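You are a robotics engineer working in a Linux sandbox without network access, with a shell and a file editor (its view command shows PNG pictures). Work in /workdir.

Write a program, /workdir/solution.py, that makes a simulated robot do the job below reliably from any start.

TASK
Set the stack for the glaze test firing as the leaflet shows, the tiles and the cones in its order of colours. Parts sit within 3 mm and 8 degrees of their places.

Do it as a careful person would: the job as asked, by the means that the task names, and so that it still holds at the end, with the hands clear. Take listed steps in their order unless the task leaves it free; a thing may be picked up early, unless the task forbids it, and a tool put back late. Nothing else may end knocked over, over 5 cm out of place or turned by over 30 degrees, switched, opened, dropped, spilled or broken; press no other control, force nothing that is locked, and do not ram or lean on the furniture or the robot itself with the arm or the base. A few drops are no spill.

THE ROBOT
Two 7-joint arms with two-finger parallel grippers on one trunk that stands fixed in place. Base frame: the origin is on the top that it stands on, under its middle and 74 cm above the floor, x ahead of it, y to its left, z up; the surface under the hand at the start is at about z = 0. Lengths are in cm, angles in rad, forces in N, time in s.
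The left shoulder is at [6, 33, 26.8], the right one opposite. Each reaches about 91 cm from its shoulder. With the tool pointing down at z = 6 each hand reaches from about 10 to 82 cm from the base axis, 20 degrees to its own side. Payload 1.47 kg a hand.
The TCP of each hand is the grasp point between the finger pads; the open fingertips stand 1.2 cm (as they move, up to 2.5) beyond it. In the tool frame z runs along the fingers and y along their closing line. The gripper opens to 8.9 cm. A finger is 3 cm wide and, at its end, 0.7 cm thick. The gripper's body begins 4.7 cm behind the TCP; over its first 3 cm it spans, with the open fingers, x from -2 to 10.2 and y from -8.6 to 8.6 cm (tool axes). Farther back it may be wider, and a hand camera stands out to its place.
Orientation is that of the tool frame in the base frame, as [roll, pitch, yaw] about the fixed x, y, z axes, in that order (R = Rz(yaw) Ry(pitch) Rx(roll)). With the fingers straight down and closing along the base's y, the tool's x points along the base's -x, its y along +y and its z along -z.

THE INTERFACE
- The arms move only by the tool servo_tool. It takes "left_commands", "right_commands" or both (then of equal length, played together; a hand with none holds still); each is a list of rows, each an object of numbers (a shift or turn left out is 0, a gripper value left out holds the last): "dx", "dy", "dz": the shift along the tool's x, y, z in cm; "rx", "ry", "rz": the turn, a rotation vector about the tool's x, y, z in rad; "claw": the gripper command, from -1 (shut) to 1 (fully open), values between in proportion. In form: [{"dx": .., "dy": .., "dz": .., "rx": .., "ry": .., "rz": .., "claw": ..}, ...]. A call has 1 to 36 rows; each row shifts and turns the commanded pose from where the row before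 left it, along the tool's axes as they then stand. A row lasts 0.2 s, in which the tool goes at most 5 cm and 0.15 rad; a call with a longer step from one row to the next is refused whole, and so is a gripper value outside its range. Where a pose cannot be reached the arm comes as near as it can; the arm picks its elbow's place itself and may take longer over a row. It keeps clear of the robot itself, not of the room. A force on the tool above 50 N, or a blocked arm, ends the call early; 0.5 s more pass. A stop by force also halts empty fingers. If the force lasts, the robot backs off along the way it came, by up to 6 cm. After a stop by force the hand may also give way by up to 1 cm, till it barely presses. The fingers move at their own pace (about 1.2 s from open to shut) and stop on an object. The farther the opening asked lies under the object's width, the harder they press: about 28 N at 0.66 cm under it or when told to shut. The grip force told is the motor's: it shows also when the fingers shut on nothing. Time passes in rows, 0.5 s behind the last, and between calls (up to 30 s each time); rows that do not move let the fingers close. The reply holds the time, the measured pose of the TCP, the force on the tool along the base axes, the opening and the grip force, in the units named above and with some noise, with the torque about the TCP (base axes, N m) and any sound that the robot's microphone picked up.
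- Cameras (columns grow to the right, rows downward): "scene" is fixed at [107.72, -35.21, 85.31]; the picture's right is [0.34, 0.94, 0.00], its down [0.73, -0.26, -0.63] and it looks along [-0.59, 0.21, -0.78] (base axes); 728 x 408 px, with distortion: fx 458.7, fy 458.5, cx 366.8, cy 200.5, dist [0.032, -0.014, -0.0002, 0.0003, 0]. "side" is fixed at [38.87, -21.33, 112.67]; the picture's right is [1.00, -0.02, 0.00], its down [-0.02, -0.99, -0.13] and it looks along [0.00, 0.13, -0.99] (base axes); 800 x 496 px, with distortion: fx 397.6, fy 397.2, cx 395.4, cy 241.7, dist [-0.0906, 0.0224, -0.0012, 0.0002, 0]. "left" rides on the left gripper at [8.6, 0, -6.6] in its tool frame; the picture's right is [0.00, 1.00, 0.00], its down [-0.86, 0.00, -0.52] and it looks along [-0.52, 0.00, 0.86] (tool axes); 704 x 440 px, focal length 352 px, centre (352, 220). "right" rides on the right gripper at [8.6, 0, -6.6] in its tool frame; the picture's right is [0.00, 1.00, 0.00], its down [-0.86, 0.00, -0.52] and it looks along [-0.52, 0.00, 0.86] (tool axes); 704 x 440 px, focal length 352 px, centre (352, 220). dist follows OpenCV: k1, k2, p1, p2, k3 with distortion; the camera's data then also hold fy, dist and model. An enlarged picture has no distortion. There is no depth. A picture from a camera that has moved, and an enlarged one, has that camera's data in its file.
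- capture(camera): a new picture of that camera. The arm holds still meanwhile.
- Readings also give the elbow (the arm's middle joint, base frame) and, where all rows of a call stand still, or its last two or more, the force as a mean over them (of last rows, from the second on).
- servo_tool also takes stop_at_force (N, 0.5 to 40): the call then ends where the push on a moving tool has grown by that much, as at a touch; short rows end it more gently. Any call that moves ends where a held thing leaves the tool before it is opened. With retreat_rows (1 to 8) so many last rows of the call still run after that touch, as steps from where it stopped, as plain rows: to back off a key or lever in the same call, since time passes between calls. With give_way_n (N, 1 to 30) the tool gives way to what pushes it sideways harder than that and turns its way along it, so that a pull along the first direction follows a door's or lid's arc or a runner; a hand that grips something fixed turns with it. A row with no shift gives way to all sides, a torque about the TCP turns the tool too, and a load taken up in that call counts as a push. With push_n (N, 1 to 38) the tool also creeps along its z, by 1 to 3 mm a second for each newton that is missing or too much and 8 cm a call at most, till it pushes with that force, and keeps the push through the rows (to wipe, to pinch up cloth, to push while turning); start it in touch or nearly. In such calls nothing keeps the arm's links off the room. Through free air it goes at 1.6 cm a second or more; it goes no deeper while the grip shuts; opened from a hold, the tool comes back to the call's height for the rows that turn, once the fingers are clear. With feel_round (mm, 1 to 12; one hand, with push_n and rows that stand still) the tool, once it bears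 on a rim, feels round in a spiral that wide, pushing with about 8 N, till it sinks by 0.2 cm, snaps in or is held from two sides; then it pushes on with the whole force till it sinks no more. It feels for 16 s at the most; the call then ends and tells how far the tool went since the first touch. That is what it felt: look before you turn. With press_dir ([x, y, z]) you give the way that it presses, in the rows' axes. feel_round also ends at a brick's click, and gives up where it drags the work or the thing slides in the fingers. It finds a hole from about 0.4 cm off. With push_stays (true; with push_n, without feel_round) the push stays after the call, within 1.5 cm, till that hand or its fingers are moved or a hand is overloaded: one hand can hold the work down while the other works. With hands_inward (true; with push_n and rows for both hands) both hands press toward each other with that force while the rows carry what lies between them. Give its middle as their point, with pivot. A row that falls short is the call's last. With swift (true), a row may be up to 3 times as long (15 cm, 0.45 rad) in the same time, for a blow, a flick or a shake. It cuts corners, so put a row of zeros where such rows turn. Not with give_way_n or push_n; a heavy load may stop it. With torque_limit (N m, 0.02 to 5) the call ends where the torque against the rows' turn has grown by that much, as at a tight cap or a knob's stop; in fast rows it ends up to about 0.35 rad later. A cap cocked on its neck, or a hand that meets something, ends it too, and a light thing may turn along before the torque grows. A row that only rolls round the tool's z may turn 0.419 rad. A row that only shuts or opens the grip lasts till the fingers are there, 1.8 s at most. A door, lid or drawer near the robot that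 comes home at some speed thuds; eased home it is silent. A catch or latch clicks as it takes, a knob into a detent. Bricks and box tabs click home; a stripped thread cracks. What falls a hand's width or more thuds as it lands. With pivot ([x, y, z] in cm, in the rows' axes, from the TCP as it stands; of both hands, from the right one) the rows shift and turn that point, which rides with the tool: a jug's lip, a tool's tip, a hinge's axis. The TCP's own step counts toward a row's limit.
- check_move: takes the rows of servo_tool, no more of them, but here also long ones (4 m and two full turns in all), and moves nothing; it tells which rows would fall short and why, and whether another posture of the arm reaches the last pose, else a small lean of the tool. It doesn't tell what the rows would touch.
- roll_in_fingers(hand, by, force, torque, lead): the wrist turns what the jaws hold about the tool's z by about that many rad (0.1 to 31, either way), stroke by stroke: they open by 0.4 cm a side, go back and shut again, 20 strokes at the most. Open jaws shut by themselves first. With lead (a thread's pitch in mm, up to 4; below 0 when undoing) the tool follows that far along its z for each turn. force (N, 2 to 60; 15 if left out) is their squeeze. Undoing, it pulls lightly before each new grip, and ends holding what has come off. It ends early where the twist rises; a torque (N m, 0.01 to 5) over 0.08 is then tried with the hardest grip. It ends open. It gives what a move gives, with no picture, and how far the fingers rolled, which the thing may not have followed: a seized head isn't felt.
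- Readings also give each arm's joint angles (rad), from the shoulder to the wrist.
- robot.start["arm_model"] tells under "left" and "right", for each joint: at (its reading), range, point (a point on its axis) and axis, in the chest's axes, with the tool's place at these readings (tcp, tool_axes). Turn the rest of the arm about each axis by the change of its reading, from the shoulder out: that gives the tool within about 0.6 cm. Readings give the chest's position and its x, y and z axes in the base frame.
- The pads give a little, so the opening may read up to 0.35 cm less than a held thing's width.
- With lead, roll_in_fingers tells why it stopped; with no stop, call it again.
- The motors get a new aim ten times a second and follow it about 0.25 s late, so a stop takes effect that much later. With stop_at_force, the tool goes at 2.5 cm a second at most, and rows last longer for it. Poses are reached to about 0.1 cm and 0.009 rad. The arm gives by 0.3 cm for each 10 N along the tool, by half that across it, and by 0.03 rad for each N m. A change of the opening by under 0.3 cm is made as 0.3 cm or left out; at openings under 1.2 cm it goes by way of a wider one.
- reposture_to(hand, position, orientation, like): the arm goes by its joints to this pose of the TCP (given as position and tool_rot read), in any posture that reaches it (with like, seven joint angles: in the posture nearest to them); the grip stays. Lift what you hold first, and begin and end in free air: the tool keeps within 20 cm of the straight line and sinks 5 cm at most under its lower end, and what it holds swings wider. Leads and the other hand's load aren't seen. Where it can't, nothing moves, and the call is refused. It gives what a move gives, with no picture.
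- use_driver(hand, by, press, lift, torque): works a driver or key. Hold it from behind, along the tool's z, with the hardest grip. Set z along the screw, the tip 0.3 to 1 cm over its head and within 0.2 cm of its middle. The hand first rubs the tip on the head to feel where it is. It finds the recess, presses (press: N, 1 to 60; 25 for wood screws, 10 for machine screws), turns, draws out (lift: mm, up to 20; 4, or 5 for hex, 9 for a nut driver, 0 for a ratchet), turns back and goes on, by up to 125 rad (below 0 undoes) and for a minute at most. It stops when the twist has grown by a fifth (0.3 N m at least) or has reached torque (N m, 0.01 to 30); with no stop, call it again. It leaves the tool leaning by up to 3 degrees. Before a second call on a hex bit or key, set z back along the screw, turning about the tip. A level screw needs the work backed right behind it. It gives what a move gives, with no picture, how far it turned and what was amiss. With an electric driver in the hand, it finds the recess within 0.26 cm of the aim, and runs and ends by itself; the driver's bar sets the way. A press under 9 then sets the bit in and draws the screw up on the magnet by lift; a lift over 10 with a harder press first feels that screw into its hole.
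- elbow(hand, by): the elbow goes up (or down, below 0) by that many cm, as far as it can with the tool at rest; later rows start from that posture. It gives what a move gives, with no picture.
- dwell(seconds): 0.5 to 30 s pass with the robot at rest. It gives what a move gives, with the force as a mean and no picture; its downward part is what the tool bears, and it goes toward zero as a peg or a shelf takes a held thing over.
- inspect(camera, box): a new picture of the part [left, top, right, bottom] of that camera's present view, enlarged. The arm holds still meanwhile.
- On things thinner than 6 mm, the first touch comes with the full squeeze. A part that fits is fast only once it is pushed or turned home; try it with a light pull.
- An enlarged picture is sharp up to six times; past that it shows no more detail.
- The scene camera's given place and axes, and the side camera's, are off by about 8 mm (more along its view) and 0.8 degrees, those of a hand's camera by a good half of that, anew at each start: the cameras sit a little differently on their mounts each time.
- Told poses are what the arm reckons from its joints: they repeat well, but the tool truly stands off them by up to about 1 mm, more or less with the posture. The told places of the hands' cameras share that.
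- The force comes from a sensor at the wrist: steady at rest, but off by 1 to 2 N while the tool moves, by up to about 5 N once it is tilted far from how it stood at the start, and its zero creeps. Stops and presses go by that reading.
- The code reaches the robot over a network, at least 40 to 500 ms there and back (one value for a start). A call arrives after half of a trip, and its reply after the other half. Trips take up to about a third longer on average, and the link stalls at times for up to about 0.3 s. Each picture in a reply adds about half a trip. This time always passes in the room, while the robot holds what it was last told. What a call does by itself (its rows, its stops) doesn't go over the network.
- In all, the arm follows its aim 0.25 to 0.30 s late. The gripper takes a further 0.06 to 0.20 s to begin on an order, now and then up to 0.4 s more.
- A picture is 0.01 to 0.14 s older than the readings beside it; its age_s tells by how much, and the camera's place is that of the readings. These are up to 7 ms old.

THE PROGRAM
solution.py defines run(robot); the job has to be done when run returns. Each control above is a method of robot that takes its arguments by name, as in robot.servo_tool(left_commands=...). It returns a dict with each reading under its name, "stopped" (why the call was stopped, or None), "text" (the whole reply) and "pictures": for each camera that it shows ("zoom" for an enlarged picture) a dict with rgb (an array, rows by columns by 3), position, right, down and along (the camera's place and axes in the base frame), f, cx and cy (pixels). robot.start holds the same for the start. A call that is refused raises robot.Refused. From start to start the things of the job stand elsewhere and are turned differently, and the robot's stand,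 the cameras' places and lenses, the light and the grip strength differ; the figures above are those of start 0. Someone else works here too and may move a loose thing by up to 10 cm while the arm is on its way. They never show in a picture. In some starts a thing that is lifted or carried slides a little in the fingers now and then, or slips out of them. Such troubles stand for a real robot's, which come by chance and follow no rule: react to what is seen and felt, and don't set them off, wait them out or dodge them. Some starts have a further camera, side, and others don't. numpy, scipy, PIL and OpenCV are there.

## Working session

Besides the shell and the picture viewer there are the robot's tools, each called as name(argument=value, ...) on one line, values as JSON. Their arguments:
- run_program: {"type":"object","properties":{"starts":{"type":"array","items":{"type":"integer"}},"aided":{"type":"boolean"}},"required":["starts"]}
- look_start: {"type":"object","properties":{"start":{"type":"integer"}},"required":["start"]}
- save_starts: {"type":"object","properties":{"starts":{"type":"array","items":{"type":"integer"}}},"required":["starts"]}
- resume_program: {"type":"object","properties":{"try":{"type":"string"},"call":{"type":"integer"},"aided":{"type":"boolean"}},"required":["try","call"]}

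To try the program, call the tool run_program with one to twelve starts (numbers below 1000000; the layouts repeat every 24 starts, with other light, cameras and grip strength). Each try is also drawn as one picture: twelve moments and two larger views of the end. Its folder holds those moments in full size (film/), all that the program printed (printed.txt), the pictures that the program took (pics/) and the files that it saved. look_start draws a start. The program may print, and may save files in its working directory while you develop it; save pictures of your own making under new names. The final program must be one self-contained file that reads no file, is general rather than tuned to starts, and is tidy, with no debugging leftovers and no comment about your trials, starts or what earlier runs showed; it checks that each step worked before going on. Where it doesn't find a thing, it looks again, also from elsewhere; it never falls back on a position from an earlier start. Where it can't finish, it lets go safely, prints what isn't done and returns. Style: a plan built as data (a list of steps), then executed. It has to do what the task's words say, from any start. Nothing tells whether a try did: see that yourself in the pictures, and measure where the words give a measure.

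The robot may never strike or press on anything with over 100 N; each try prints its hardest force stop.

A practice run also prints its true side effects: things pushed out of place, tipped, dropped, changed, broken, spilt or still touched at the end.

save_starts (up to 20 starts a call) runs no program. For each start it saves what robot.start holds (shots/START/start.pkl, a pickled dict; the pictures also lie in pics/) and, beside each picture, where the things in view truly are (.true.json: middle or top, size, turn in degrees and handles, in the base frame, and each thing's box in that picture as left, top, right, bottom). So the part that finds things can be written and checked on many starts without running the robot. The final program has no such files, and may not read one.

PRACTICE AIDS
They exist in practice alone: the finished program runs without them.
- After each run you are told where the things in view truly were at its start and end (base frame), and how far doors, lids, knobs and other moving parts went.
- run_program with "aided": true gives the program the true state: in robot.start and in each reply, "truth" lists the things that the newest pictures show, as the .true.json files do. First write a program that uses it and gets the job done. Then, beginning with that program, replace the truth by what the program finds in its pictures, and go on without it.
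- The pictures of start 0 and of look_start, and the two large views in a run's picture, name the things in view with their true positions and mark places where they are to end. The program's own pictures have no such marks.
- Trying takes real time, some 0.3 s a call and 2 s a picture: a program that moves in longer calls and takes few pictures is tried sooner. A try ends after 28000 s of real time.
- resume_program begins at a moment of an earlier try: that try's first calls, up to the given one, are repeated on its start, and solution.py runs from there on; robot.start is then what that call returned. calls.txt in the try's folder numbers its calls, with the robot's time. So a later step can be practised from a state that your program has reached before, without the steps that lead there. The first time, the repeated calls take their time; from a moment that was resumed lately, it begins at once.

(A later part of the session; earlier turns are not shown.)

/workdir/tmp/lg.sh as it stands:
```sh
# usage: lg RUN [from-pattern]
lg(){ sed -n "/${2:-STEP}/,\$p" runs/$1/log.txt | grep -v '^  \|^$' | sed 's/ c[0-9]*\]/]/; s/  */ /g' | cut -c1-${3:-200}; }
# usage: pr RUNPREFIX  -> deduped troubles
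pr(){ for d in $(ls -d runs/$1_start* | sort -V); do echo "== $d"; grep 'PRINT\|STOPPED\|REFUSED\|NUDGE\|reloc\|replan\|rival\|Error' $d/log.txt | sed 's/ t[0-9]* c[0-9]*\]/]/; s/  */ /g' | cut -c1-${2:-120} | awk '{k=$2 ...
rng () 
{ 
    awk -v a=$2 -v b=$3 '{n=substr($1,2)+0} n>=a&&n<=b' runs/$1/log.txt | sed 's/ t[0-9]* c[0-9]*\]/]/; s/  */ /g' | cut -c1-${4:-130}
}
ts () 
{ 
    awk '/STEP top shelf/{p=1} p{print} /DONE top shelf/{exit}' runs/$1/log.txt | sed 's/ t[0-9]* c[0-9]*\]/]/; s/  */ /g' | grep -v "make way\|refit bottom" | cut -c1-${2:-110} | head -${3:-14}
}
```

run_program(starts=[12,16,18,19,20,22,23,8,9,10,11,3], aided=true)

```text
start 12: the program ran to its end; ended at 906 s after 513 calls; force stops 0; side effects: none; picture: runs/019_start12/film.png
truly, at the start (base frame, cm): marked bottom shelf middle [35.2, 0.0, 0.8], turned 89.0 degrees; spigot prop middle [30.7, 38.7, 3.0], turned -128.0 degrees; prop extension middle [14.0, -4.4, 1.4], turned -172.0 degrees; spigot prop middle [19.5, 32.6, 3.0], turned -14.0 degrees; prop extension middle [24.8, 50.4, 1.4], turned 109.0 degrees; spigot prop middle [55.9, 35.0, 3.0], turned 66.0 degrees; prop extension middle [22.4, 9.0, 1.4], turned -84.0 degrees; slotted tile setter middle [19.6, 16.5, 1.0], turned -178.0 degrees; blue trial tile middle [42.9, 23.6, 3.6], turned -83.0 degrees; green trial tile middle [43.6, 17.9, 3.6], turned -83.0 degrees; red trial tile middle [42.2, 29.4, 3.6], turned -83.0 degrees; thin top shelf middle [36.9, -25.3, 3.3], turned -100.0 degrees; cone plaque middle [26.3, -51.6, 0.8], turned -176.0 degrees; yellow witness cone middle [12.0, -40.7, 3.0], turned 111.0 degrees; pink witness cone middle [10.7, -11.6, 3.0], turned -151.0 degrees; grey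 witness cone middle [21.7, -12.8, 3.0], turned 6.0 degrees
truly, at the end (base frame, cm): marked bottom shelf middle [35.2, 0.0, 0.8], turned 89.0 degrees; spigot prop middle [41.6, 8.3, 4.6], turned -114.0 degrees; prop extension middle [41.1, -8.5, 8.0], turned -143.0 degrees; spigot prop middle [29.1, 0.2, 4.6], turned 30.0 degrees; spigot prop middle [41.1, -8.4, 4.6], turned 20.0 degrees; prop extension middle [29.1, 0.2, 8.0], turned -99.0 degrees; slotted tile setter middle [35.3, 0.1, 2.6], turned 89.0 degrees; blue trial tile middle [35.2, -4.9, 5.2], turned -91.0 degrees; green trial tile middle [35.3, 0.1, 5.2], turned -91.0 degrees; red trial tile middle [35.4, 5.0, 5.2], turned -91.0 degrees; thin top shelf middle [35.2, 0.1, 9.9], turned -91.0 degrees; cone plaque middle [38.8, -2.0, 11.1], turned 89.0 degrees; yellow witness cone middle [38.8, -5.2, 13.9], turned 90.0 degrees; pink witness cone middle [38.8, -2.1, 13.9], turned 90.0 degrees; grey witness cone middle [39.3, 0.9, 13.9], turned -151.0 degrees; trial cup middle [32.2, 2.1, 13.0], turned 151.0 degrees
sim 906 real 1638 cpu 116 calls 510

start 16: the program ran to its end; ended at 1084 s after 534 calls; force stops 0; side effects: none; picture: runs/019_start16/film.png
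truly, at the start (base frame, cm): marked bottom shelf middle [60.8, -0.6, 0.8], turned 1.0 degrees; spigot prop middle [40.5, -9.7, 3.0], turned -176.0 degrees; prop extension middle [55.5, -13.9, 1.4], turned 100.0 degrees; spigot prop middle [25.6, -15.2, 3.0], turned 11.0 degrees; prop extension middle [50.1, -19.9, 1.4], turned -56.0 degrees; spigot prop middle [20.6, 3.2, 3.0], turned -139.0 degrees; prop extension middle [42.6, -17.0, 1.4], turned -126.0 degrees; slotted tile setter middle [40.6, -3.3, 1.0], turned 1.0 degrees; blue trial tile middle [40.0, 13.6, 3.6], turned 2.0 degrees; green trial tile middle [45.8, 13.8, 3.6], turned 2.0 degrees; red trial tile middle [34.2, 13.3, 3.6], turned 2.0 degrees; thin top shelf middle [88.0, 4.8, 3.3], turned 1.0 degrees; cone plaque middle [65.3, 12.5, 0.8], turned 6.0 degrees; yellow witness cone middle [76.3, -20.4, 3.0], turned -41.0 degrees; pink witness cone middle [89.1, -16.9, 3.0], turned 52.0 degrees; grey witness cone middle [56.5, -20.7, 3.0], turned 91.0 degrees
truly, at the end (base frame, cm): marked bottom shelf middle [60.8, -0.6, 0.8], turned 1.0 degrees; spigot prop middle [60.7, 5.7, 4.6], turned -160.0 degrees; prop extension middle [60.7, 5.6, 8.0], turned 116.0 degrees; spigot prop middle [52.6, -7.0, 4.6], turned 57.0 degrees; prop extension middle [52.7, -7.0, 8.0], turned -25.0 degrees; spigot prop middle [69.2, -6.7, 4.6], turned 147.0 degrees; prop extension middle [69.3, -6.7, 8.0], turned -61.0 degrees; slotted tile setter middle [60.9, -0.8, 2.6], turned 1.0 degrees; blue trial tile middle [55.9, -0.9, 5.2], turned 1.0 degrees; green trial tile middle [60.9, -0.8, 5.2], turned 1.0 degrees; red trial tile middle [65.8, -0.7, 5.2], turned 1.0 degrees; thin top shelf middle [61.0, -0.6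, 9.9], turned 1.0 degrees; cone plaque middle [59.0, -4.2, 11.1], turned 1.0 degrees; yellow witness cone middle [55.8, -4.2, 13.9], turned 2.0 degrees; pink witness cone middle [58.7, -4.6, 13.9], turned 121.0 degrees; grey witness cone middle [61.9, -4.6, 13.9], turned 121.0 degrees
sim 1083 real 1849 cpu 116 calls 534

start 18: the program ran to its end; ended at 242 s after 140 calls; force stops 0; side effects: none; picture: runs/019_start18/film.png
truly, at the start (base frame, cm): marked bottom shelf middle [52.8, 4.2, 0.8], turned 4.0 degrees; spigot prop middle [34.8, -19.4, 3.0], turned 56.0 degrees; prop extension middle [9.3, 9.8, 1.4], turned -153.0 degrees; spigot prop middle [7.7, -8.4, 3.0], turned -153.0 degrees; prop extension middle [19.1, -4.0, 1.4], turned -46.0 degrees; spigot prop middle [25.2, 25.1, 3.0], turned 56.0 degrees; prop extension middle [16.1, -16.9, 1.4], turned 13.0 degrees; slotted tile setter middle [26.0, 4.7, 1.0], turned 18.0 degrees; blue trial tile middle [26.4, 13.6, 3.6], turned -7.0 degrees; green trial tile middle [32.2, 12.8, 3.6], turned -7.0 degrees; red trial tile middle [20.7, 14.3, 3.6], turned -7.0 degrees; thin top shelf middle [77.5, 9.1, 3.3], turned -4.0 degrees; cone plaque middle [67.6, -18.8, 0.8], turned -46.0 degrees; yellow witness cone middle [71.5, -30.0, 3.0], turned -175.0 degrees; pink witness cone middle [88.4, -14.0, 3.0], turned 161.0 degrees; grey witness cone middle [72.6, -7.5, 3.0], turned 35.0 degrees
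truly, at the end (base frame, cm): marked bottom shelf middle [52.8, 4.2, 0.8], turned 4.0 degrees; spigot prop middle [34.8, -19.4, 3.0], turned 56.0 degrees; prop extension middle [9.3, 9.8, 1.4], turned -153.0 degrees; spigot prop middle [7.7, -8.4, 3.0], turned -153.0 degrees; prop extension middle [19.1, -4.0, 1.4], turned -46.0 degrees; spigot prop middle [49.3, 8.7, 3.1], turned -11.0 degrees; prop extension middle [16.1, -16.9, 1.4], turned 13.0 degrees; slotted tile setter middle [52.9, 3.9, 2.6], turned 5.0 degrees; blue trial tile middle [48.1, 3.5, 5.2], turned 5.0 degrees; green trial tile middle [52.9, 4.0, 5.2], turned 5.0 degrees; red trial tile middle [57.8, 4.4, 5.2], turned 5.0 degrees; thin top shelf middle [77.5, 9.1, 3.3], turned -4.0 degrees; cone plaque middle [67.6, -18.8, 0.8], turned -46.0 degrees; yellow witness cone middle [71.5, -30.0, 3.0], turned -175.0 degrees; pink witness cone middle [88.4, -14.0, 3.0], turned 161.0 degrees; grey witness cone middle [72.6, -7.5, 3.0], turned 35.0 degrees
<run_path>.Stuck: the prop 1 could not be set
sim 242 real 463 cpu 76 calls 140

start 19: the program ran to its end; ended at 925 s after 503 calls; force stops 0; side effects: none; picture: runs/019_start19/film.png
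truly, at the start (base frame, cm): marked bottom shelf middle [49.2, 7.3, 0.8], turned 0.0 degrees; spigot prop middle [30.9, 0.6, 3.0], turned 104.0 degrees; prop extension middle [17.1, -2.8, 1.4], turned -8.0 degrees; spigot prop middle [22.3, 31.7, 3.0], turned -6.0 degrees; prop extension middle [2.7, -11.4, 1.4], turned 179.0 degrees; spigot prop middle [17.5, -8.0, 3.0], turned 79.0 degrees; prop extension middle [28.2, 22.9, 1.4], turned 76.0 degrees; slotted tile setter middle [17.0, 5.5, 1.0], turned 162.0 degrees; blue trial tile middle [24.5, 15.3, 3.6], turned -1.0 degrees; green trial tile middle [30.3, 15.2, 3.6], turned -1.0 degrees; red trial tile middle [18.7, 15.5, 3.6], turned -1.0 degrees; thin top shelf middle [79.1, 7.1, 3.3], turned -17.0 degrees; cone plaque middle [64.4, -25.0, 0.8], turned -57.0 degrees; yellow witness cone middle [64.6, -3.8, 3.0], turned -92.0 degrees; pink witness cone middle [53.3, -19.1, 3.0], turned -173.0 degrees; grey witness cone middle [68.8, -12.8, 3.0], turned 81.0 degrees
truly, at the end (base frame, cm): marked bottom shelf middle [49.2, 7.3, 0.8], turned 0.0 degrees; spigot prop middle [49.2, 13.5, 4.6], turned 59.0 degrees; prop extension middle [41.0, 1.1, 8.0], turned -46.0 degrees; spigot prop middle [57.5, 0.9, 4.6], turned -35.0 degrees; prop extension middle [57.5, 1.0, 8.0], turned 29.0 degrees; spigot prop middle [41.0, 1.1, 4.6], turned 151.0 degrees; prop extension middle [49.3, 13.5, 8.0], turned 60.0 degrees; slotted tile setter middle [49.3, 7.1, 2.6], turned -180.0 degrees; blue trial tile middle [44.4, 7.1, 5.2], turned 0.0 degrees; green trial tile middle [49.3, 7.1, 5.2], turned 0.0 degrees; red trial tile middle [54.2, 7.1, 5.2], turned 0.0 degrees; thin top shelf middle [49.3, 7.2, 9.9],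 turned 180.0 degrees; cone plaque middle [47.4, 3.6, 11.1], turned 1.0 degrees; yellow witness cone middle [44.4, 3.3, 13.9], turned -120.0 degrees; pink witness cone middle [47.5, 3.2, 13.9], turned -119.0 degrees; grey witness cone middle [50.4, 3.2, 13.9], turned 121.0 degrees
sim 924 real 1652 cpu 122 calls 497

start 20: the program ran to its end; ended at 808 s after 447 calls; force stops 0; side effects: none; picture: runs/019_start20/film.png
truly, at the start (base frame, cm): marked bottom shelf middle [30.4, 9.0, 0.8], turned -92.0 degrees; spigot prop middle [14.2, -0.2, 3.0], turned -168.0 degrees; prop extension middle [39.3, 48.7, 1.4], turned 17.0 degrees; spigot prop middle [46.2, 2.2, 3.0], turned -50.0 degrees; prop extension middle [43.9, 32.6, 1.4], turned 0.0 degrees; spigot prop middle [13.4, 43.0, 3.0], turned 40.0 degrees; prop extension middle [17.2, 30.8, 1.4], turned -172.0 degrees; slotted tile setter middle [26.3, 49.3, 1.0], turned -61.0 degrees; blue trial tile middle [36.7, 33.4, 3.6], turned -85.0 degrees; green trial tile middle [37.2, 27.7, 3.6], turned -85.0 degrees; red trial tile middle [36.2, 39.2, 3.6], turned -85.0 degrees; thin top shelf middle [38.6, -22.4, 3.3], turned -87.0 degrees; cone plaque middle [37.7, -38.2, 0.8], turned 161.0 degrees; yellow witness cone middle [22.9, -43.4, 3.0], turned 117.0 degrees; pink witness cone middle [32.3, -5.0, 3.0], turned 13.0 degrees; grey witness cone middle [18.2, -23.4, 3.0], turned 96.0 degrees
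truly, at the end (base frame, cm): marked bottom shelf middle [30.4, 9.0, 0.8], turned -92.0 degrees; spigot prop middle [24.6, 17.6, 4.6], turned 144.0 degrees; prop extension middle [23.9, 1.0, 8.0], turned -60.0 degrees; spigot prop middle [36.7, 8.8, 4.6], turned -21.0 degrees; prop extension middle [36.7, 8.8, 8.0], turned -32.0 degrees; spigot prop middle [23.9, 1.0, 4.6], turned 7.0 degrees; prop extension middle [24.6, 17.6, 8.0], turned -159.0 degrees; slotted tile setter middle [30.1, 9.1, 2.6], turned -93.0 degrees; blue trial tile middle [30.3, 13.9, 5.2], turned -93.0 degrees; green trial tile middle [30.1, 9.0, 5.2], turned -93.0 degrees; red trial tile middle [29.9, 4.1, 5.2], turned -93.0 degrees; thin top shelf middle [30.4, 9.1, 9.9], turned -92.0 degrees; cone plaque middle [26.9, 11.2, 11.1], turned -92.0 degrees; yellow witness cone middle [26.7, 14.2, 13.9], turned 148.0 degrees; pink witness cone middle [26.6, 11.4, 13.9], turned 28.0 degrees; grey witness cone middle [26.4, 7.8, 13.9], turned 147.0 degrees
sim 808 real 1479 cpu 108 calls 447

start 22: the program ran to its end; ended at 1012 s after 481 calls; force stops 0; side effects: none; picture: runs/019_start22/film.png
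truly, at the start (base frame, cm): marked bottom shelf middle [34.6, 9.4, 0.8], turned -93.0 degrees; spigot prop middle [20.9, 13.4, 3.0], turned 1.0 degrees; prop extension middle [16.2, 38.2, 1.4], turned 178.0 degrees; spigot prop middle [27.9, 32.4, 3.0], turned -149.0 degrees; prop extension middle [20.2, 22.3, 1.4], turned -74.0 degrees; spigot prop middle [33.2, 51.3, 3.0], turned 147.0 degrees; prop extension middle [41.1, 48.6, 1.4], turned 81.0 degrees; slotted tile setter middle [36.4, 33.0, 1.0], turned -110.0 degrees; blue trial tile middle [48.6, 32.5, 3.6], turned -92.0 degrees; green trial tile middle [48.4, 26.7, 3.6], turned -92.0 degrees; red trial tile middle [48.8, 38.3, 3.6], turned -92.0 degrees; thin top shelf middle [38.2, -16.6, 3.3], turned -105.0 degrees; cone plaque middle [46.9, -31.2, 0.8], turned 60.0 degrees; yellow witness cone middle [9.6, -20.2, 3.0], turned -45.0 degrees; pink witness cone middle [22.5, -1.0, 3.0], turned -84.0 degrees; grey witness cone middle [15.5, -9.2, 3.0], turned -54.0 degrees
truly, at the end (base frame, cm): marked bottom shelf middle [34.6, 9.4, 0.8], turned -93.0 degrees; spigot prop middle [40.9, 9.0, 4.6], turned -33.0 degrees; prop extension middle [29.0, 17.9, 8.0], turned 145.0 degrees; spigot prop middle [29.0, 17.9, 4.6], turned -138.0 degrees; prop extension middle [41.0, 9.0, 8.0], turned -9.0 degrees; spigot prop middle [28.0, 1.4, 4.6], turned 39.0 degrees; prop extension middle [28.0, 1.4, 8.0], turned -72.0 degrees; slotted tile setter middle [34.4, 9.4, 2.6], turned -94.0 degrees; blue trial tile middle [34.7, 14.3, 5.2], turned -94.0 degrees; green trial tile middle [34.5, 9.4, 5.2], turned -94.0 degrees; red trial tile middle [34.1, 4.6, 5.2], turned -93.0 degrees; thin top shelf middle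 [34.7, 9.3, 9.9], turned -93.0 degrees; cone plaque middle [31.2, 11.5, 11.1], turned -93.0 degrees; yellow witness cone middle [31.4, 14.8, 13.9], turned -93.0 degrees; pink witness cone middle [30.8, 11.2, 13.9], turned 147.0 degrees; grey witness cone middle [31.0, 8.2, 13.9], turned -93.0 degrees
sim 1011 real 1812 cpu 120 calls 479

start 23: the program ran to its end; ended at 982 s after 514 calls; force stops 0; side effects: none; picture: runs/019_start23/film.png
truly, at the start (base frame, cm): marked bottom shelf middle [37.2, -21.0, 0.8], turned -46.0 degrees; spigot prop middle [19.0, -26.7, 3.0], turned 70.0 degrees; prop extension middle [9.1, -6.8, 1.4], turned -41.0 degrees; spigot prop middle [2.8, 12.5, 3.0], turned 108.0 degrees; prop extension middle [2.0, -12.0, 1.4], turned -118.0 degrees; spigot prop middle [15.6, -15.9, 3.0], turned -58.0 degrees; prop extension middle [29.8, 18.7, 1.4], turned 156.0 degrees; slotted tile setter middle [19.1, -6.4, 1.0], turned -42.0 degrees; blue trial tile middle [22.8, 0.9, 3.6], turned -57.0 degrees; green trial tile middle [25.9, -4.0, 3.6], turned -57.0 degrees; red trial tile middle [19.7, 5.8, 3.6], turned -57.0 degrees; thin top shelf middle [60.6, -35.3, 3.3], turned -43.0 degrees; cone plaque middle [72.1, -48.0, 0.8], turned 36.0 degrees; yellow witness cone middle [40.7, -39.6, 3.0], turned -75.0 degrees; pink witness cone middle [33.1, -34.7, 3.0], turned -46.0 degrees; grey witness cone middle [42.3, -55.7, 3.0], turned 29.0 degrees
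truly, at the end (base frame, cm): marked bottom shelf middle [37.2, -21.0, 0.8], turned -46.0 degrees; spigot prop middle [38.7, -31.3, 4.6], turned -163.0 degrees; prop extension middle [27.1, -19.3, 8.0], turned -89.0 degrees; spigot prop middle [27.1, -19.3, 4.6], turned -74.0 degrees; prop extension middle [38.7, -31.3, 8.0], turned 110.0 degrees; slotted tile setter middle [37.1, -21.1, 2.6], turned -46.0 degrees; blue trial tile middle [33.7, -17.6, 5.2], turned -45.0 degrees; green trial tile middle [37.1, -21.1, 5.2], turned -46.0 degrees; red trial tile middle [40.6, -24.6, 5.2], turned -45.0 degrees; thin top shelf middle [37.2, -20.9, 9.9], turned 134.0 degrees; cone plaque middle [33.2, -22.0, 11.1], turned -45.0 degrees; yellow witness cone middle [30.9, -19.7, 13.9], turned -45.0 degrees; pink witness cone middle [33.0, -22.5, 13.9], turned -165.0 degrees; grey witness cone middle [34.9, -24.4, 13.9], turned 75.0 degrees; trial cup middle [40.8, -20.3, 13.0], turned 6.0 degrees; leaflet middle [55.5, 2.5, 13.3], turned -40.0 degrees
sim 982 real 1763 cpu 163 calls 512

start 8: the program ran to its end; ended at 69 s after 33 calls; force stops 0; side effects: none; picture: runs/019_start8/film.png
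truly, at the start (base frame, cm): marked bottom shelf middle [57.1, -3.7, 0.8], turned 74.0 degrees; spigot prop middle [40.6, -19.4, 3.0], turned 19.0 degrees; prop extension middle [36.0, 0.6, 1.4], turned -72.0 degrees; spigot prop middle [25.5, 2.1, 3.0], turned -98.0 degrees; prop extension middle [31.7, 9.1, 1.4], turned -30.0 degrees; spigot prop middle [35.1, 21.4, 3.0], turned -87.0 degrees; prop extension middle [28.9, -21.2, 1.4], turned -28.0 degrees; slotted tile setter middle [29.8, -7.5, 1.0], turned 25.0 degrees; blue trial tile middle [32.7, 15.2, 3.6], turned 2.0 degrees; green trial tile middle [38.5, 15.4, 3.6], turned 2.0 degrees; red trial tile middle [26.9, 15.1, 3.6], turned 2.0 degrees; thin top shelf middle [85.2, 5.2, 3.3], turned 4.0 degrees; cone plaque middle [73.9, -22.3, 0.8], turned -104.0 degrees; yellow witness cone middle [76.2, 17.0, 3.0], turned -77.0 degrees; pink witness cone middle [93.7, -26.1, 3.0], turned 169.0 degrees; grey witness cone middle [85.7, -22.8, 3.0], turned 89.0 degrees
truly, at the end (base frame, cm): marked bottom shelf middle [57.1, -3.7, 0.8], turned 74.0 degrees; spigot prop middle [40.6, -19.4, 3.0], turned 19.0 degrees; prop extension middle [36.0, 0.6, 1.4], turned -72.0 degrees; spigot prop middle [25.5, 2.1, 3.0], turned -98.0 degrees; prop extension middle [31.7, 9.1, 1.4], turned -30.0 degrees; spigot prop middle [35.1, 21.4, 3.0], turned -87.0 degrees; prop extension middle [28.9, -21.2, 1.4], turned -28.0 degrees; slotted tile setter middle [29.8, -7.5, 1.0], turned 25.0 degrees; blue trial tile middle [32.7, 15.2, 3.6], turned 2.0 degrees; green trial tile middle [38.5, 15.4, 3.6], turned 2.0 degrees; red trial tile middle [26.9, 15.1, 3.6], turned 2.0 degrees; thin top shelf middle [85.2, 5.2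, 3.3], turned 4.0 degrees; cone plaque middle [73.9, -22.3, 0.8], turned -104.0 degrees; yellow witness cone middle [76.2, 17.0, 3.0], turned -77.0 degrees; pink witness cone middle [93.7, -26.1, 3.0], turned 169.0 degrees; grey witness cone middle [85.7, -22.8, 3.0], turned 89.0 degrees
<run_path>.Trouble: the leaflet is not legible
sim 69 real 169 cpu 26 calls 33

start 9: the program ran to its end; ended at 958 s after 480 calls; force stops 0; side effects: none; picture: runs/019_start9/film.png
truly, at the start (base frame, cm): marked bottom shelf middle [57.7, 3.7, 0.8], turned 0.0 degrees; spigot prop middle [20.3, 5.3, 3.0], turned 29.0 degrees; prop extension middle [36.1, 29.0, 1.4], turned -68.0 degrees; spigot prop middle [34.0, -20.7, 3.0], turned 168.0 degrees; prop extension middle [49.0, -15.0, 1.4], turned -140.0 degrees; spigot prop middle [24.1, -4.6, 3.0], turned -41.0 degrees; prop extension middle [53.4, -24.0, 1.4], turned 101.0 degrees; slotted tile setter middle [35.8, -1.7, 1.0], turned -18.0 degrees; blue trial tile middle [31.1, 15.8, 3.6], turned 3.0 degrees; green trial tile middle [36.9, 16.1, 3.6], turned 3.0 degrees; red trial tile middle [25.3, 15.5, 3.6], turned 3.0 degrees; thin top shelf middle [84.4, 8.2, 3.3], turned -5.0 degrees; cone plaque middle [81.2, -15.3, 0.8], turned 114.0 degrees; yellow witness cone middle [79.4, -6.3, 3.0], turned 28.0 degrees; pink witness cone middle [61.5, -19.0, 3.0], turned 2.0 degrees; grey witness cone middle [74.2, -14.3, 3.0], turned -32.0 degrees
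truly, at the end (base frame, cm): marked bottom shelf middle [57.7, 3.7, 0.8], turned 0.0 degrees; spigot prop middle [66.1, -2.5, 4.6], turned -60.0 degrees; prop extension middle [66.1, -2.5, 8.0], turned 171.0 degrees; spigot prop middle [49.4, -2.5, 4.6], turned -162.0 degrees; prop extension middle [57.9, 9.8, 8.0], turned -111.0 degrees; spigot prop middle [57.8, 9.9, 4.6], turned -71.0 degrees; prop extension middle [49.5, -2.5, 8.0], turned 131.0 degrees; slotted tile setter middle [57.7, 3.4, 2.6], turned 0.0 degrees; blue trial tile middle [52.8, 3.4, 5.2], turned 0.0 degrees; green trial tile middle [57.7, 3.5, 5.2], turned 0.0 degrees; red trial tile middle [62.7, 3.5, 5.2], turned 0.0 degrees; thin top shelf middle [57.8, 3.6, 9.9], turned 0.0 degrees; cone plaque middle [55.8, 0.1, 11.1], turned 0.0 degrees; yellow witness cone middle [52.3, -0.4, 13.9], turned 121.0 degrees; pink witness cone middle [55.8, 0.0, 13.9], turned 0.0 degrees; grey witness cone middle [59.1, 0.0, 13.9], turned 0.0 degrees
sim 957 real 1648 cpu 116 calls 476

start 10: the program ran to its end; ended at 904 s after 444 calls; force stops 0; side effects: none; picture: runs/019_start10/film.png
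truly, at the start (base frame, cm): marked bottom shelf middle [45.6, -5.1, 0.8], turned -90.0 degrees; spigot prop middle [41.4, 10.8, 3.0], turned -51.0 degrees; prop extension middle [32.7, 30.5, 1.4], turned 29.0 degrees; spigot prop middle [13.1, 10.1, 3.0], turned 78.0 degrees; prop extension middle [7.8, 3.0, 1.4], turned 68.0 degrees; spigot prop middle [11.0, 22.7, 3.0], turned 69.0 degrees; prop extension middle [50.2, 11.1, 1.4], turned -8.0 degrees; slotted tile setter middle [24.0, -3.0, 1.0], turned -119.0 degrees; blue trial tile middle [26.6, 12.7, 3.6], turned -2.0 degrees; green trial tile middle [32.4, 12.5, 3.6], turned -2.0 degrees; red trial tile middle [20.8, 12.9, 3.6], turned -2.0 degrees; thin top shelf middle [80.9, 7.2, 3.3], turned 14.0 degrees; cone plaque middle [71.5, -11.8, 0.8], turned 86.0 degrees; yellow witness cone middle [52.5, -20.8, 3.0], turned -95.0 degrees; pink witness cone middle [59.6, -20.3, 3.0], turned 179.0 degrees; grey witness cone middle [86.1, -15.6, 3.0], turned 103.0 degrees
truly, at the end (base frame, cm): marked bottom shelf middle [45.6, -5.1, 0.8], turned -90.0 degrees; spigot prop middle [51.8, -5.1, 4.6], turned -80.0 degrees; prop extension middle [39.3, 3.2, 8.0], turned -45.0 degrees; spigot prop middle [39.4, 3.1, 4.6], turned 63.0 degrees; prop extension middle [39.6, -13.4, 8.0], turned 91.0 degrees; spigot prop middle [39.6, -13.4, 4.6], turned -111.0 degrees; prop extension middle [51.9, -5.1, 8.0], turned 7.0 degrees; slotted tile setter middle [45.4, -5.1, 2.6], turned -89.0 degrees; blue trial tile middle [45.4, -0.1, 5.2], turned -89.0 degrees; green trial tile middle [45.4, -5.1, 5.2], turned -89.0 degrees; red trial tile middle [45.5, -10.0, 5.2], turned -90.0 degrees; thin top shelf middle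 [45.6, -5.1, 9.9], turned 91.0 degrees; cone plaque middle [42.0, -3.2, 11.1], turned -89.0 degrees; yellow witness cone middle [41.9, 0.1, 13.9], turned -89.0 degrees; pink witness cone middle [41.6, -3.3, 13.9], turned 151.0 degrees; grey witness cone middle [41.6, -6.6, 13.9], turned 151.0 degrees
sim 904 real 1684 cpu 96 calls 444

start 11: the program ran to its end; ended at 757 s after 417 calls; force stops 0; side effects: none; picture: runs/019_start11/film.png
truly, at the start (base frame, cm): marked bottom shelf middle [35.3, 10.7, 0.8], turned -104.0 degrees; spigot prop middle [51.4, 47.5, 3.0], turned -134.0 degrees; prop extension middle [12.5, 40.0, 1.4], turned -166.0 degrees; spigot prop middle [15.4, 11.2, 3.0], turned 142.0 degrees; prop extension middle [38.8, 51.5, 1.4], turned -75.0 degrees; spigot prop middle [18.1, 47.4, 3.0], turned -159.0 degrees; prop extension middle [19.7, 33.1, 1.4], turned 37.0 degrees; slotted tile setter middle [32.8, 43.8, 1.0], turned 89.0 degrees; blue trial tile middle [43.8, 36.3, 3.6], turned -97.0 degrees; green trial tile middle [43.1, 30.6, 3.6], turned -97.0 degrees; red trial tile middle [44.6, 42.1, 3.6], turned -97.0 degrees; thin top shelf middle [39.5, -17.3, 3.3], turned -91.0 degrees; cone plaque middle [12.7, -0.6, 0.8], turned -103.0 degrees; yellow witness cone middle [18.4, -13.4, 3.0], turned 31.0 degrees; pink witness cone middle [8.1, -19.1, 3.0], turned 45.0 degrees; grey witness cone middle [36.6, -32.3, 3.0], turned -3.0 degrees
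truly, at the end (base frame, cm): marked bottom shelf middle [35.4, 10.7, 0.8], turned -104.0 degrees; spigot prop middle [27.2, 4.1, 4.6], turned 152.0 degrees; spigot prop middle [41.4, 9.1, 4.6], turned -158.0 degrees; prop extension middle [27.3, 4.1, 8.0], turned -164.0 degrees; spigot prop middle [31.5, 20.3, 4.6], turned -155.0 degrees; prop extension middle [41.3, 9.1, 8.0], turned 98.0 degrees; slotted tile setter middle [35.1, 10.6, 2.6], turned 76.0 degrees; blue trial tile middle [36.3, 15.4, 5.2], turned -104.0 degrees; green trial tile middle [35.1, 10.6, 5.2], turned -104.0 degrees; red trial tile middle [33.9, 5.8, 5.2], turned -104.0 degrees; thin top shelf middle [35.5, 10.7, 9.9], turned -105.0 degrees; cone plaque middle [32.4, 13.5, 11.1], turned -105.0 degrees; yellow witness cone middle [33.0, 16.9, 13.9], turned 15.0 degrees; pink witness cone middle [32.4, 13.6, 13.9], turned -106.0 degrees; grey witness cone middle [31.2, 10.7, 13.9], turned 15.0 degrees; trial cup middle [37.8, 8.0, 13.0], turned -176.0 degrees
sim 756 real 1439 cpu 105 calls 414

start 3: the program ran to its end; ended at 861 s after 489 calls; force stops 0; side effects: none; picture: runs/019_start3/film.png
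truly, at the start (base frame, cm): marked bottom shelf middle [25.1, -1.3, 0.8], turned 164.0 degrees; spigot prop middle [52.4, 26.0, 3.0], turned -30.0 degrees; prop extension middle [44.3, -3.0, 1.4], turned 97.0 degrees; spigot prop middle [6.1, 7.8, 3.0], turned 16.0 degrees; prop extension middle [30.2, 40.2, 1.4], turned 104.0 degrees; spigot prop middle [39.6, 41.7, 3.0], turned 35.0 degrees; prop extension middle [43.1, 7.0, 1.4], turned 174.0 degrees; slotted tile setter middle [36.0, 24.6, 1.0], turned -94.0 degrees; blue trial tile middle [42.9, 21.3, 3.6], turned -92.0 degrees; green trial tile middle [42.7, 15.5, 3.6], turned -92.0 degrees; red trial tile middle [43.1, 27.1, 3.6], turned -92.0 degrees; thin top shelf middle [39.8, -28.1, 3.3], turned -87.0 degrees; cone plaque middle [16.2, -23.1, 0.8], turned -5.0 degrees; yellow witness cone middle [22.2, -28.1, 3.0], turned 99.0 degrees; pink witness cone middle [16.1, -48.6, 3.0], turned -92.0 degrees; grey witness cone middle [24.1, -16.4, 3.0], turned -31.0 degrees
truly, at the end (base frame, cm): marked bottom shelf middle [25.1, -1.3, 0.8], turned 164.0 degrees; spigot prop middle [34.8, 2.3, 4.6], turned -91.0 degrees; prop extension middle [23.3, -7.1, 8.0], turned 96.0 degrees; spigot prop middle [23.3, -7.1, 4.6], turned -15.0 degrees; prop extension middle [18.9, 7.1, 8.0], turned 74.0 degrees; spigot prop middle [18.9, 7.1, 4.6], turned -37.0 degrees; prop extension middle [34.8, 2.3, 8.0], turned 173.0 degrees; slotted tile setter middle [25.1, -1.0, 2.6], turned -16.0 degrees; blue trial tile middle [29.8, -2.4, 5.2], turned -16.0 degrees; green trial tile middle [25.0, -1.1, 5.2], turned -16.0 degrees; red trial tile middle [20.4, 0.3, 5.2], turned 164.0 degrees; thin top shelf middle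 [25.0, -1.3, 9.9], turned -16.0 degrees; cone plaque middle [27.9, 1.6, 11.1], turned 164.0 degrees; yellow witness cone middle [30.9, 1.2, 13.9], turned 44.0 degrees; pink witness cone middle [28.2, 2.0, 13.9], turned -76.0 degrees; grey witness cone middle [25.1, 2.9, 13.9], turned -76.0 degrees
sim 861 real 1584 cpu 114 calls 489
```

```bash
cd /workdir; . tmp/lg.sh; pr 019 130 9; cat tmp/ev.py
```

```text
== runs/019_start3
[241] NUDGE prop 3 0.31 right 2
[254] NUDGE prop 3 0.29 right 2
[344] STOPPED servo_tool stopped in row 12 (right hand): the held thing left the tool; the commanded pose is now the measured one
[344] PRINT plaque: the right hand was stopped: stopped in row 12 (right hand): the held thing left the tool; the commanded pose i
[346] PRINT The plaque has slipped out of the fingers.
[355] relocated plaque [-1.4 0. -6.8] 1.0 ERR[-0.11 0.08 0. ] -0.4
[446] NUDGE plaque 0.17 right 4
== runs/019_start8
== runs/019_start9
[233] REFUSED reposture_to it found no way there; nothing moved
[245] PRINT extension 3: no clear way for the right arm.
[455] NUDGE cup 0.17 left 1
== runs/019_start10
[172] rival 0.58 134 [-0.15 0.06] ERR[-0.06 -0.03 -0.08] 0.0
[234] PRINT extension 3: the extension is not where it was.
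[244] relocated extension [6.1 7.4 0. ] 1.0 ERR[-0.06 -0.02 0. ] 0.0
[410] rival 0.48 198 [-0.07 -0.31] 
[424] NUDGE cup 0.23 right 1
== runs/019_start11
[142] rival 0.83 15 [ 9.91 -2.12] ERR[ 0.1 0.01 -0.08] 0.0
[142] replan 10.114107121926455 0.0 0.6972391616577749
[205] PRINT extension 2: the left hand falls short.
[284] REFUSED reposture_to it found no way there; nothing moved
== runs/019_start12
[57] rival 0.82 210 [-5.81 -3.23] ERR[-0.25 0.08 0. ] -0.4
[57] replan 6.760511018488842 0.036329432061444844 0.6150973447813857
[267] NUDGE prop 2 0.25 left 1
[282] NUDGE prop 2 0.17 left 1
[305] REFUSED reposture_to it found no way there; nothing moved
[353] PRINT yellow cone: the right hand falls short.
[455] NUDGE plaque 0.2 left 4
[472] rival 0.84 200 [ 0.04 -0.15] 
[474] rival 0.41 200 [-0.32 0.06] 
== runs/019_start16
[264] NUDGE prop 3 0.38 right 1
[277] NUDGE prop 3 0.26 right 1
[319] NUDGE prop 1 0.17 left 1
[334] NUDGE prop 3 0.18 right 1
[424] NUDGE plaque 0.2 right 4
== runs/019_start18
[131] STOPPED reposture_to stopped (right hand): the held thing left the tool; the commanded pose is now the measured one
[131] PRINT prop 1: the right arm was stopped: stopped (right hand): the held thing left the tool; the commanded pose is now the m
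[133] PRINT The prop has slipped out of the fingers.
[140] relocated prop [-2.2 1.8 -7.9] 0.0 ERR[ 0. -0.05 -0.14] 0.0
[140] PRINT prop 1: no way to reach the prop.
== runs/019_start19
[54] REFUSED reposture_to it found no way there; nothing moved
[207] NUDGE prop 3 0.32 right 1
[234] PRINT extension 1: the right hand falls short.
[281] NUDGE prop 3 0.31 right 1
[293] NUDGE prop 3 0.23 right 1
[317] NUDGE prop 1 0.17 right 1
== runs/019_start20
[134] rival 0.69 76 [-0.54 -8.7 ] ERR[ 0. -0.02 -0.08] 0.0
[134] replan 8.682407884495372 0.0 0.7060432730322574
[392] NUDGE plaque 0.25 right 4
[426] NUDGE cup 0.25 right 1
== runs/019_start22
[1] REFUSED reposture_to it found no way there; nothing moved
[253] NUDGE prop 2 0.18 right 1
[311] STOPPED servo_tool stopped in row 8 (right hand): the held thing left the tool; the commanded pose is now the measured one
[311] PRINT plaque: the right hand was stopped: stopped in row 8 (right hand): the held thing left the tool; the commanded pose is
[313] PRINT The plaque has slipped out of the fingers.
[320] relocated plaque [-0. 0.1 -4.9] 1.0 ERR[ 0.05 -0.08 0. ] 0.1
[338] NUDGE plaque 0.19 right 4
[437] NUDGE plaque 0.26 right 4
== runs/019_start23
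[69] PRINT blue tile: no clear way for the right arm.
[203] NUDGE prop 3 0.2 right 2
[261] PRINT extension 3: no clear way for the right arm.
[294] NUDGE prop 3 0.21 right 2
[321] PRINT top shelf: no clear way for the left arm.
[338] REFUSED reposture_to it found no way there; nothing moved
[476] rival 0.47 200 [0.03 0.32] 
[490] NUDGE cup 0.4 left 1
# true errors (shelf frame) of parts at each DONE line of aided runs: ev.py RUNPREFIX [name filter]
from lib import *
import re
def errors(T):
    B=[t for t in T if t['name'].startswith('marked')][0]; P=at(*B['centre'][:2],0,np.radians(B['yaw'])); out={}
    G=[('setter',BAR,2.6),('blue',(-4.9,-.2),5.2),('green',BAR,5.2),('red',(4.9,-.2),5.2)]+[('spigot',d,4.6) for d in DOTS]+[('extension',d,8) for d in DOTS]+[('top shelf',(0,0),9.9),('plaque',(-2,-3.6),11.1),('cup',(2,3),13)]+[(c,(-2+s[0],-3.87),13.9) for c,s in zip(('yellow','pink','grey'),SOCKETS)]
    for i,(n,p,z) in enumerate(G):
        for t in T:
            if n in t['name']:
                c=np.array(t['centre'])
                if 'cone' in t['name'] and 'plaque' not in t['name']: c=c-(at(yaw=np.radians(t['yaw']))@at(yaw=CY))[:3,1]*.26
                e=(inverse(P)@np.r_[c,1])[:3]-(*p,z)
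                if length(e)<1.5: out[n+(str(DOTS.index(p)+1) if p in DOTS else '')]=e
    return out
CY=0
if __name__=='__main__':
  for d in sorted(glob.glob(f'/workdir/runs/{sys.argv[1]}_start*'),key=lambda s:int(s.split('start')[-1])):
    run=d.split('/')[-1]; R={n:r for n,_,_,r in record(run) if not isinstance(r,str)}; row=[]
    for l in open(d+'/log.txt'):
        m=re.match(r'\[(\d+).*DONE (.*?) \[',l)
        if m and re.search(sys.argv[2],m[2]):
            T=R[int(m[1])].get('truth')
            if T:
                E=errors(T); ks=[k for k in E if re.search(sys.argv[3],k)]
                row.append(m[2][:5]+':'+' '.join('%+.2f,%+.2f'%tuple(E[k][:2]) for k in ks))
    print(run[4:],' | '.join(row))
```

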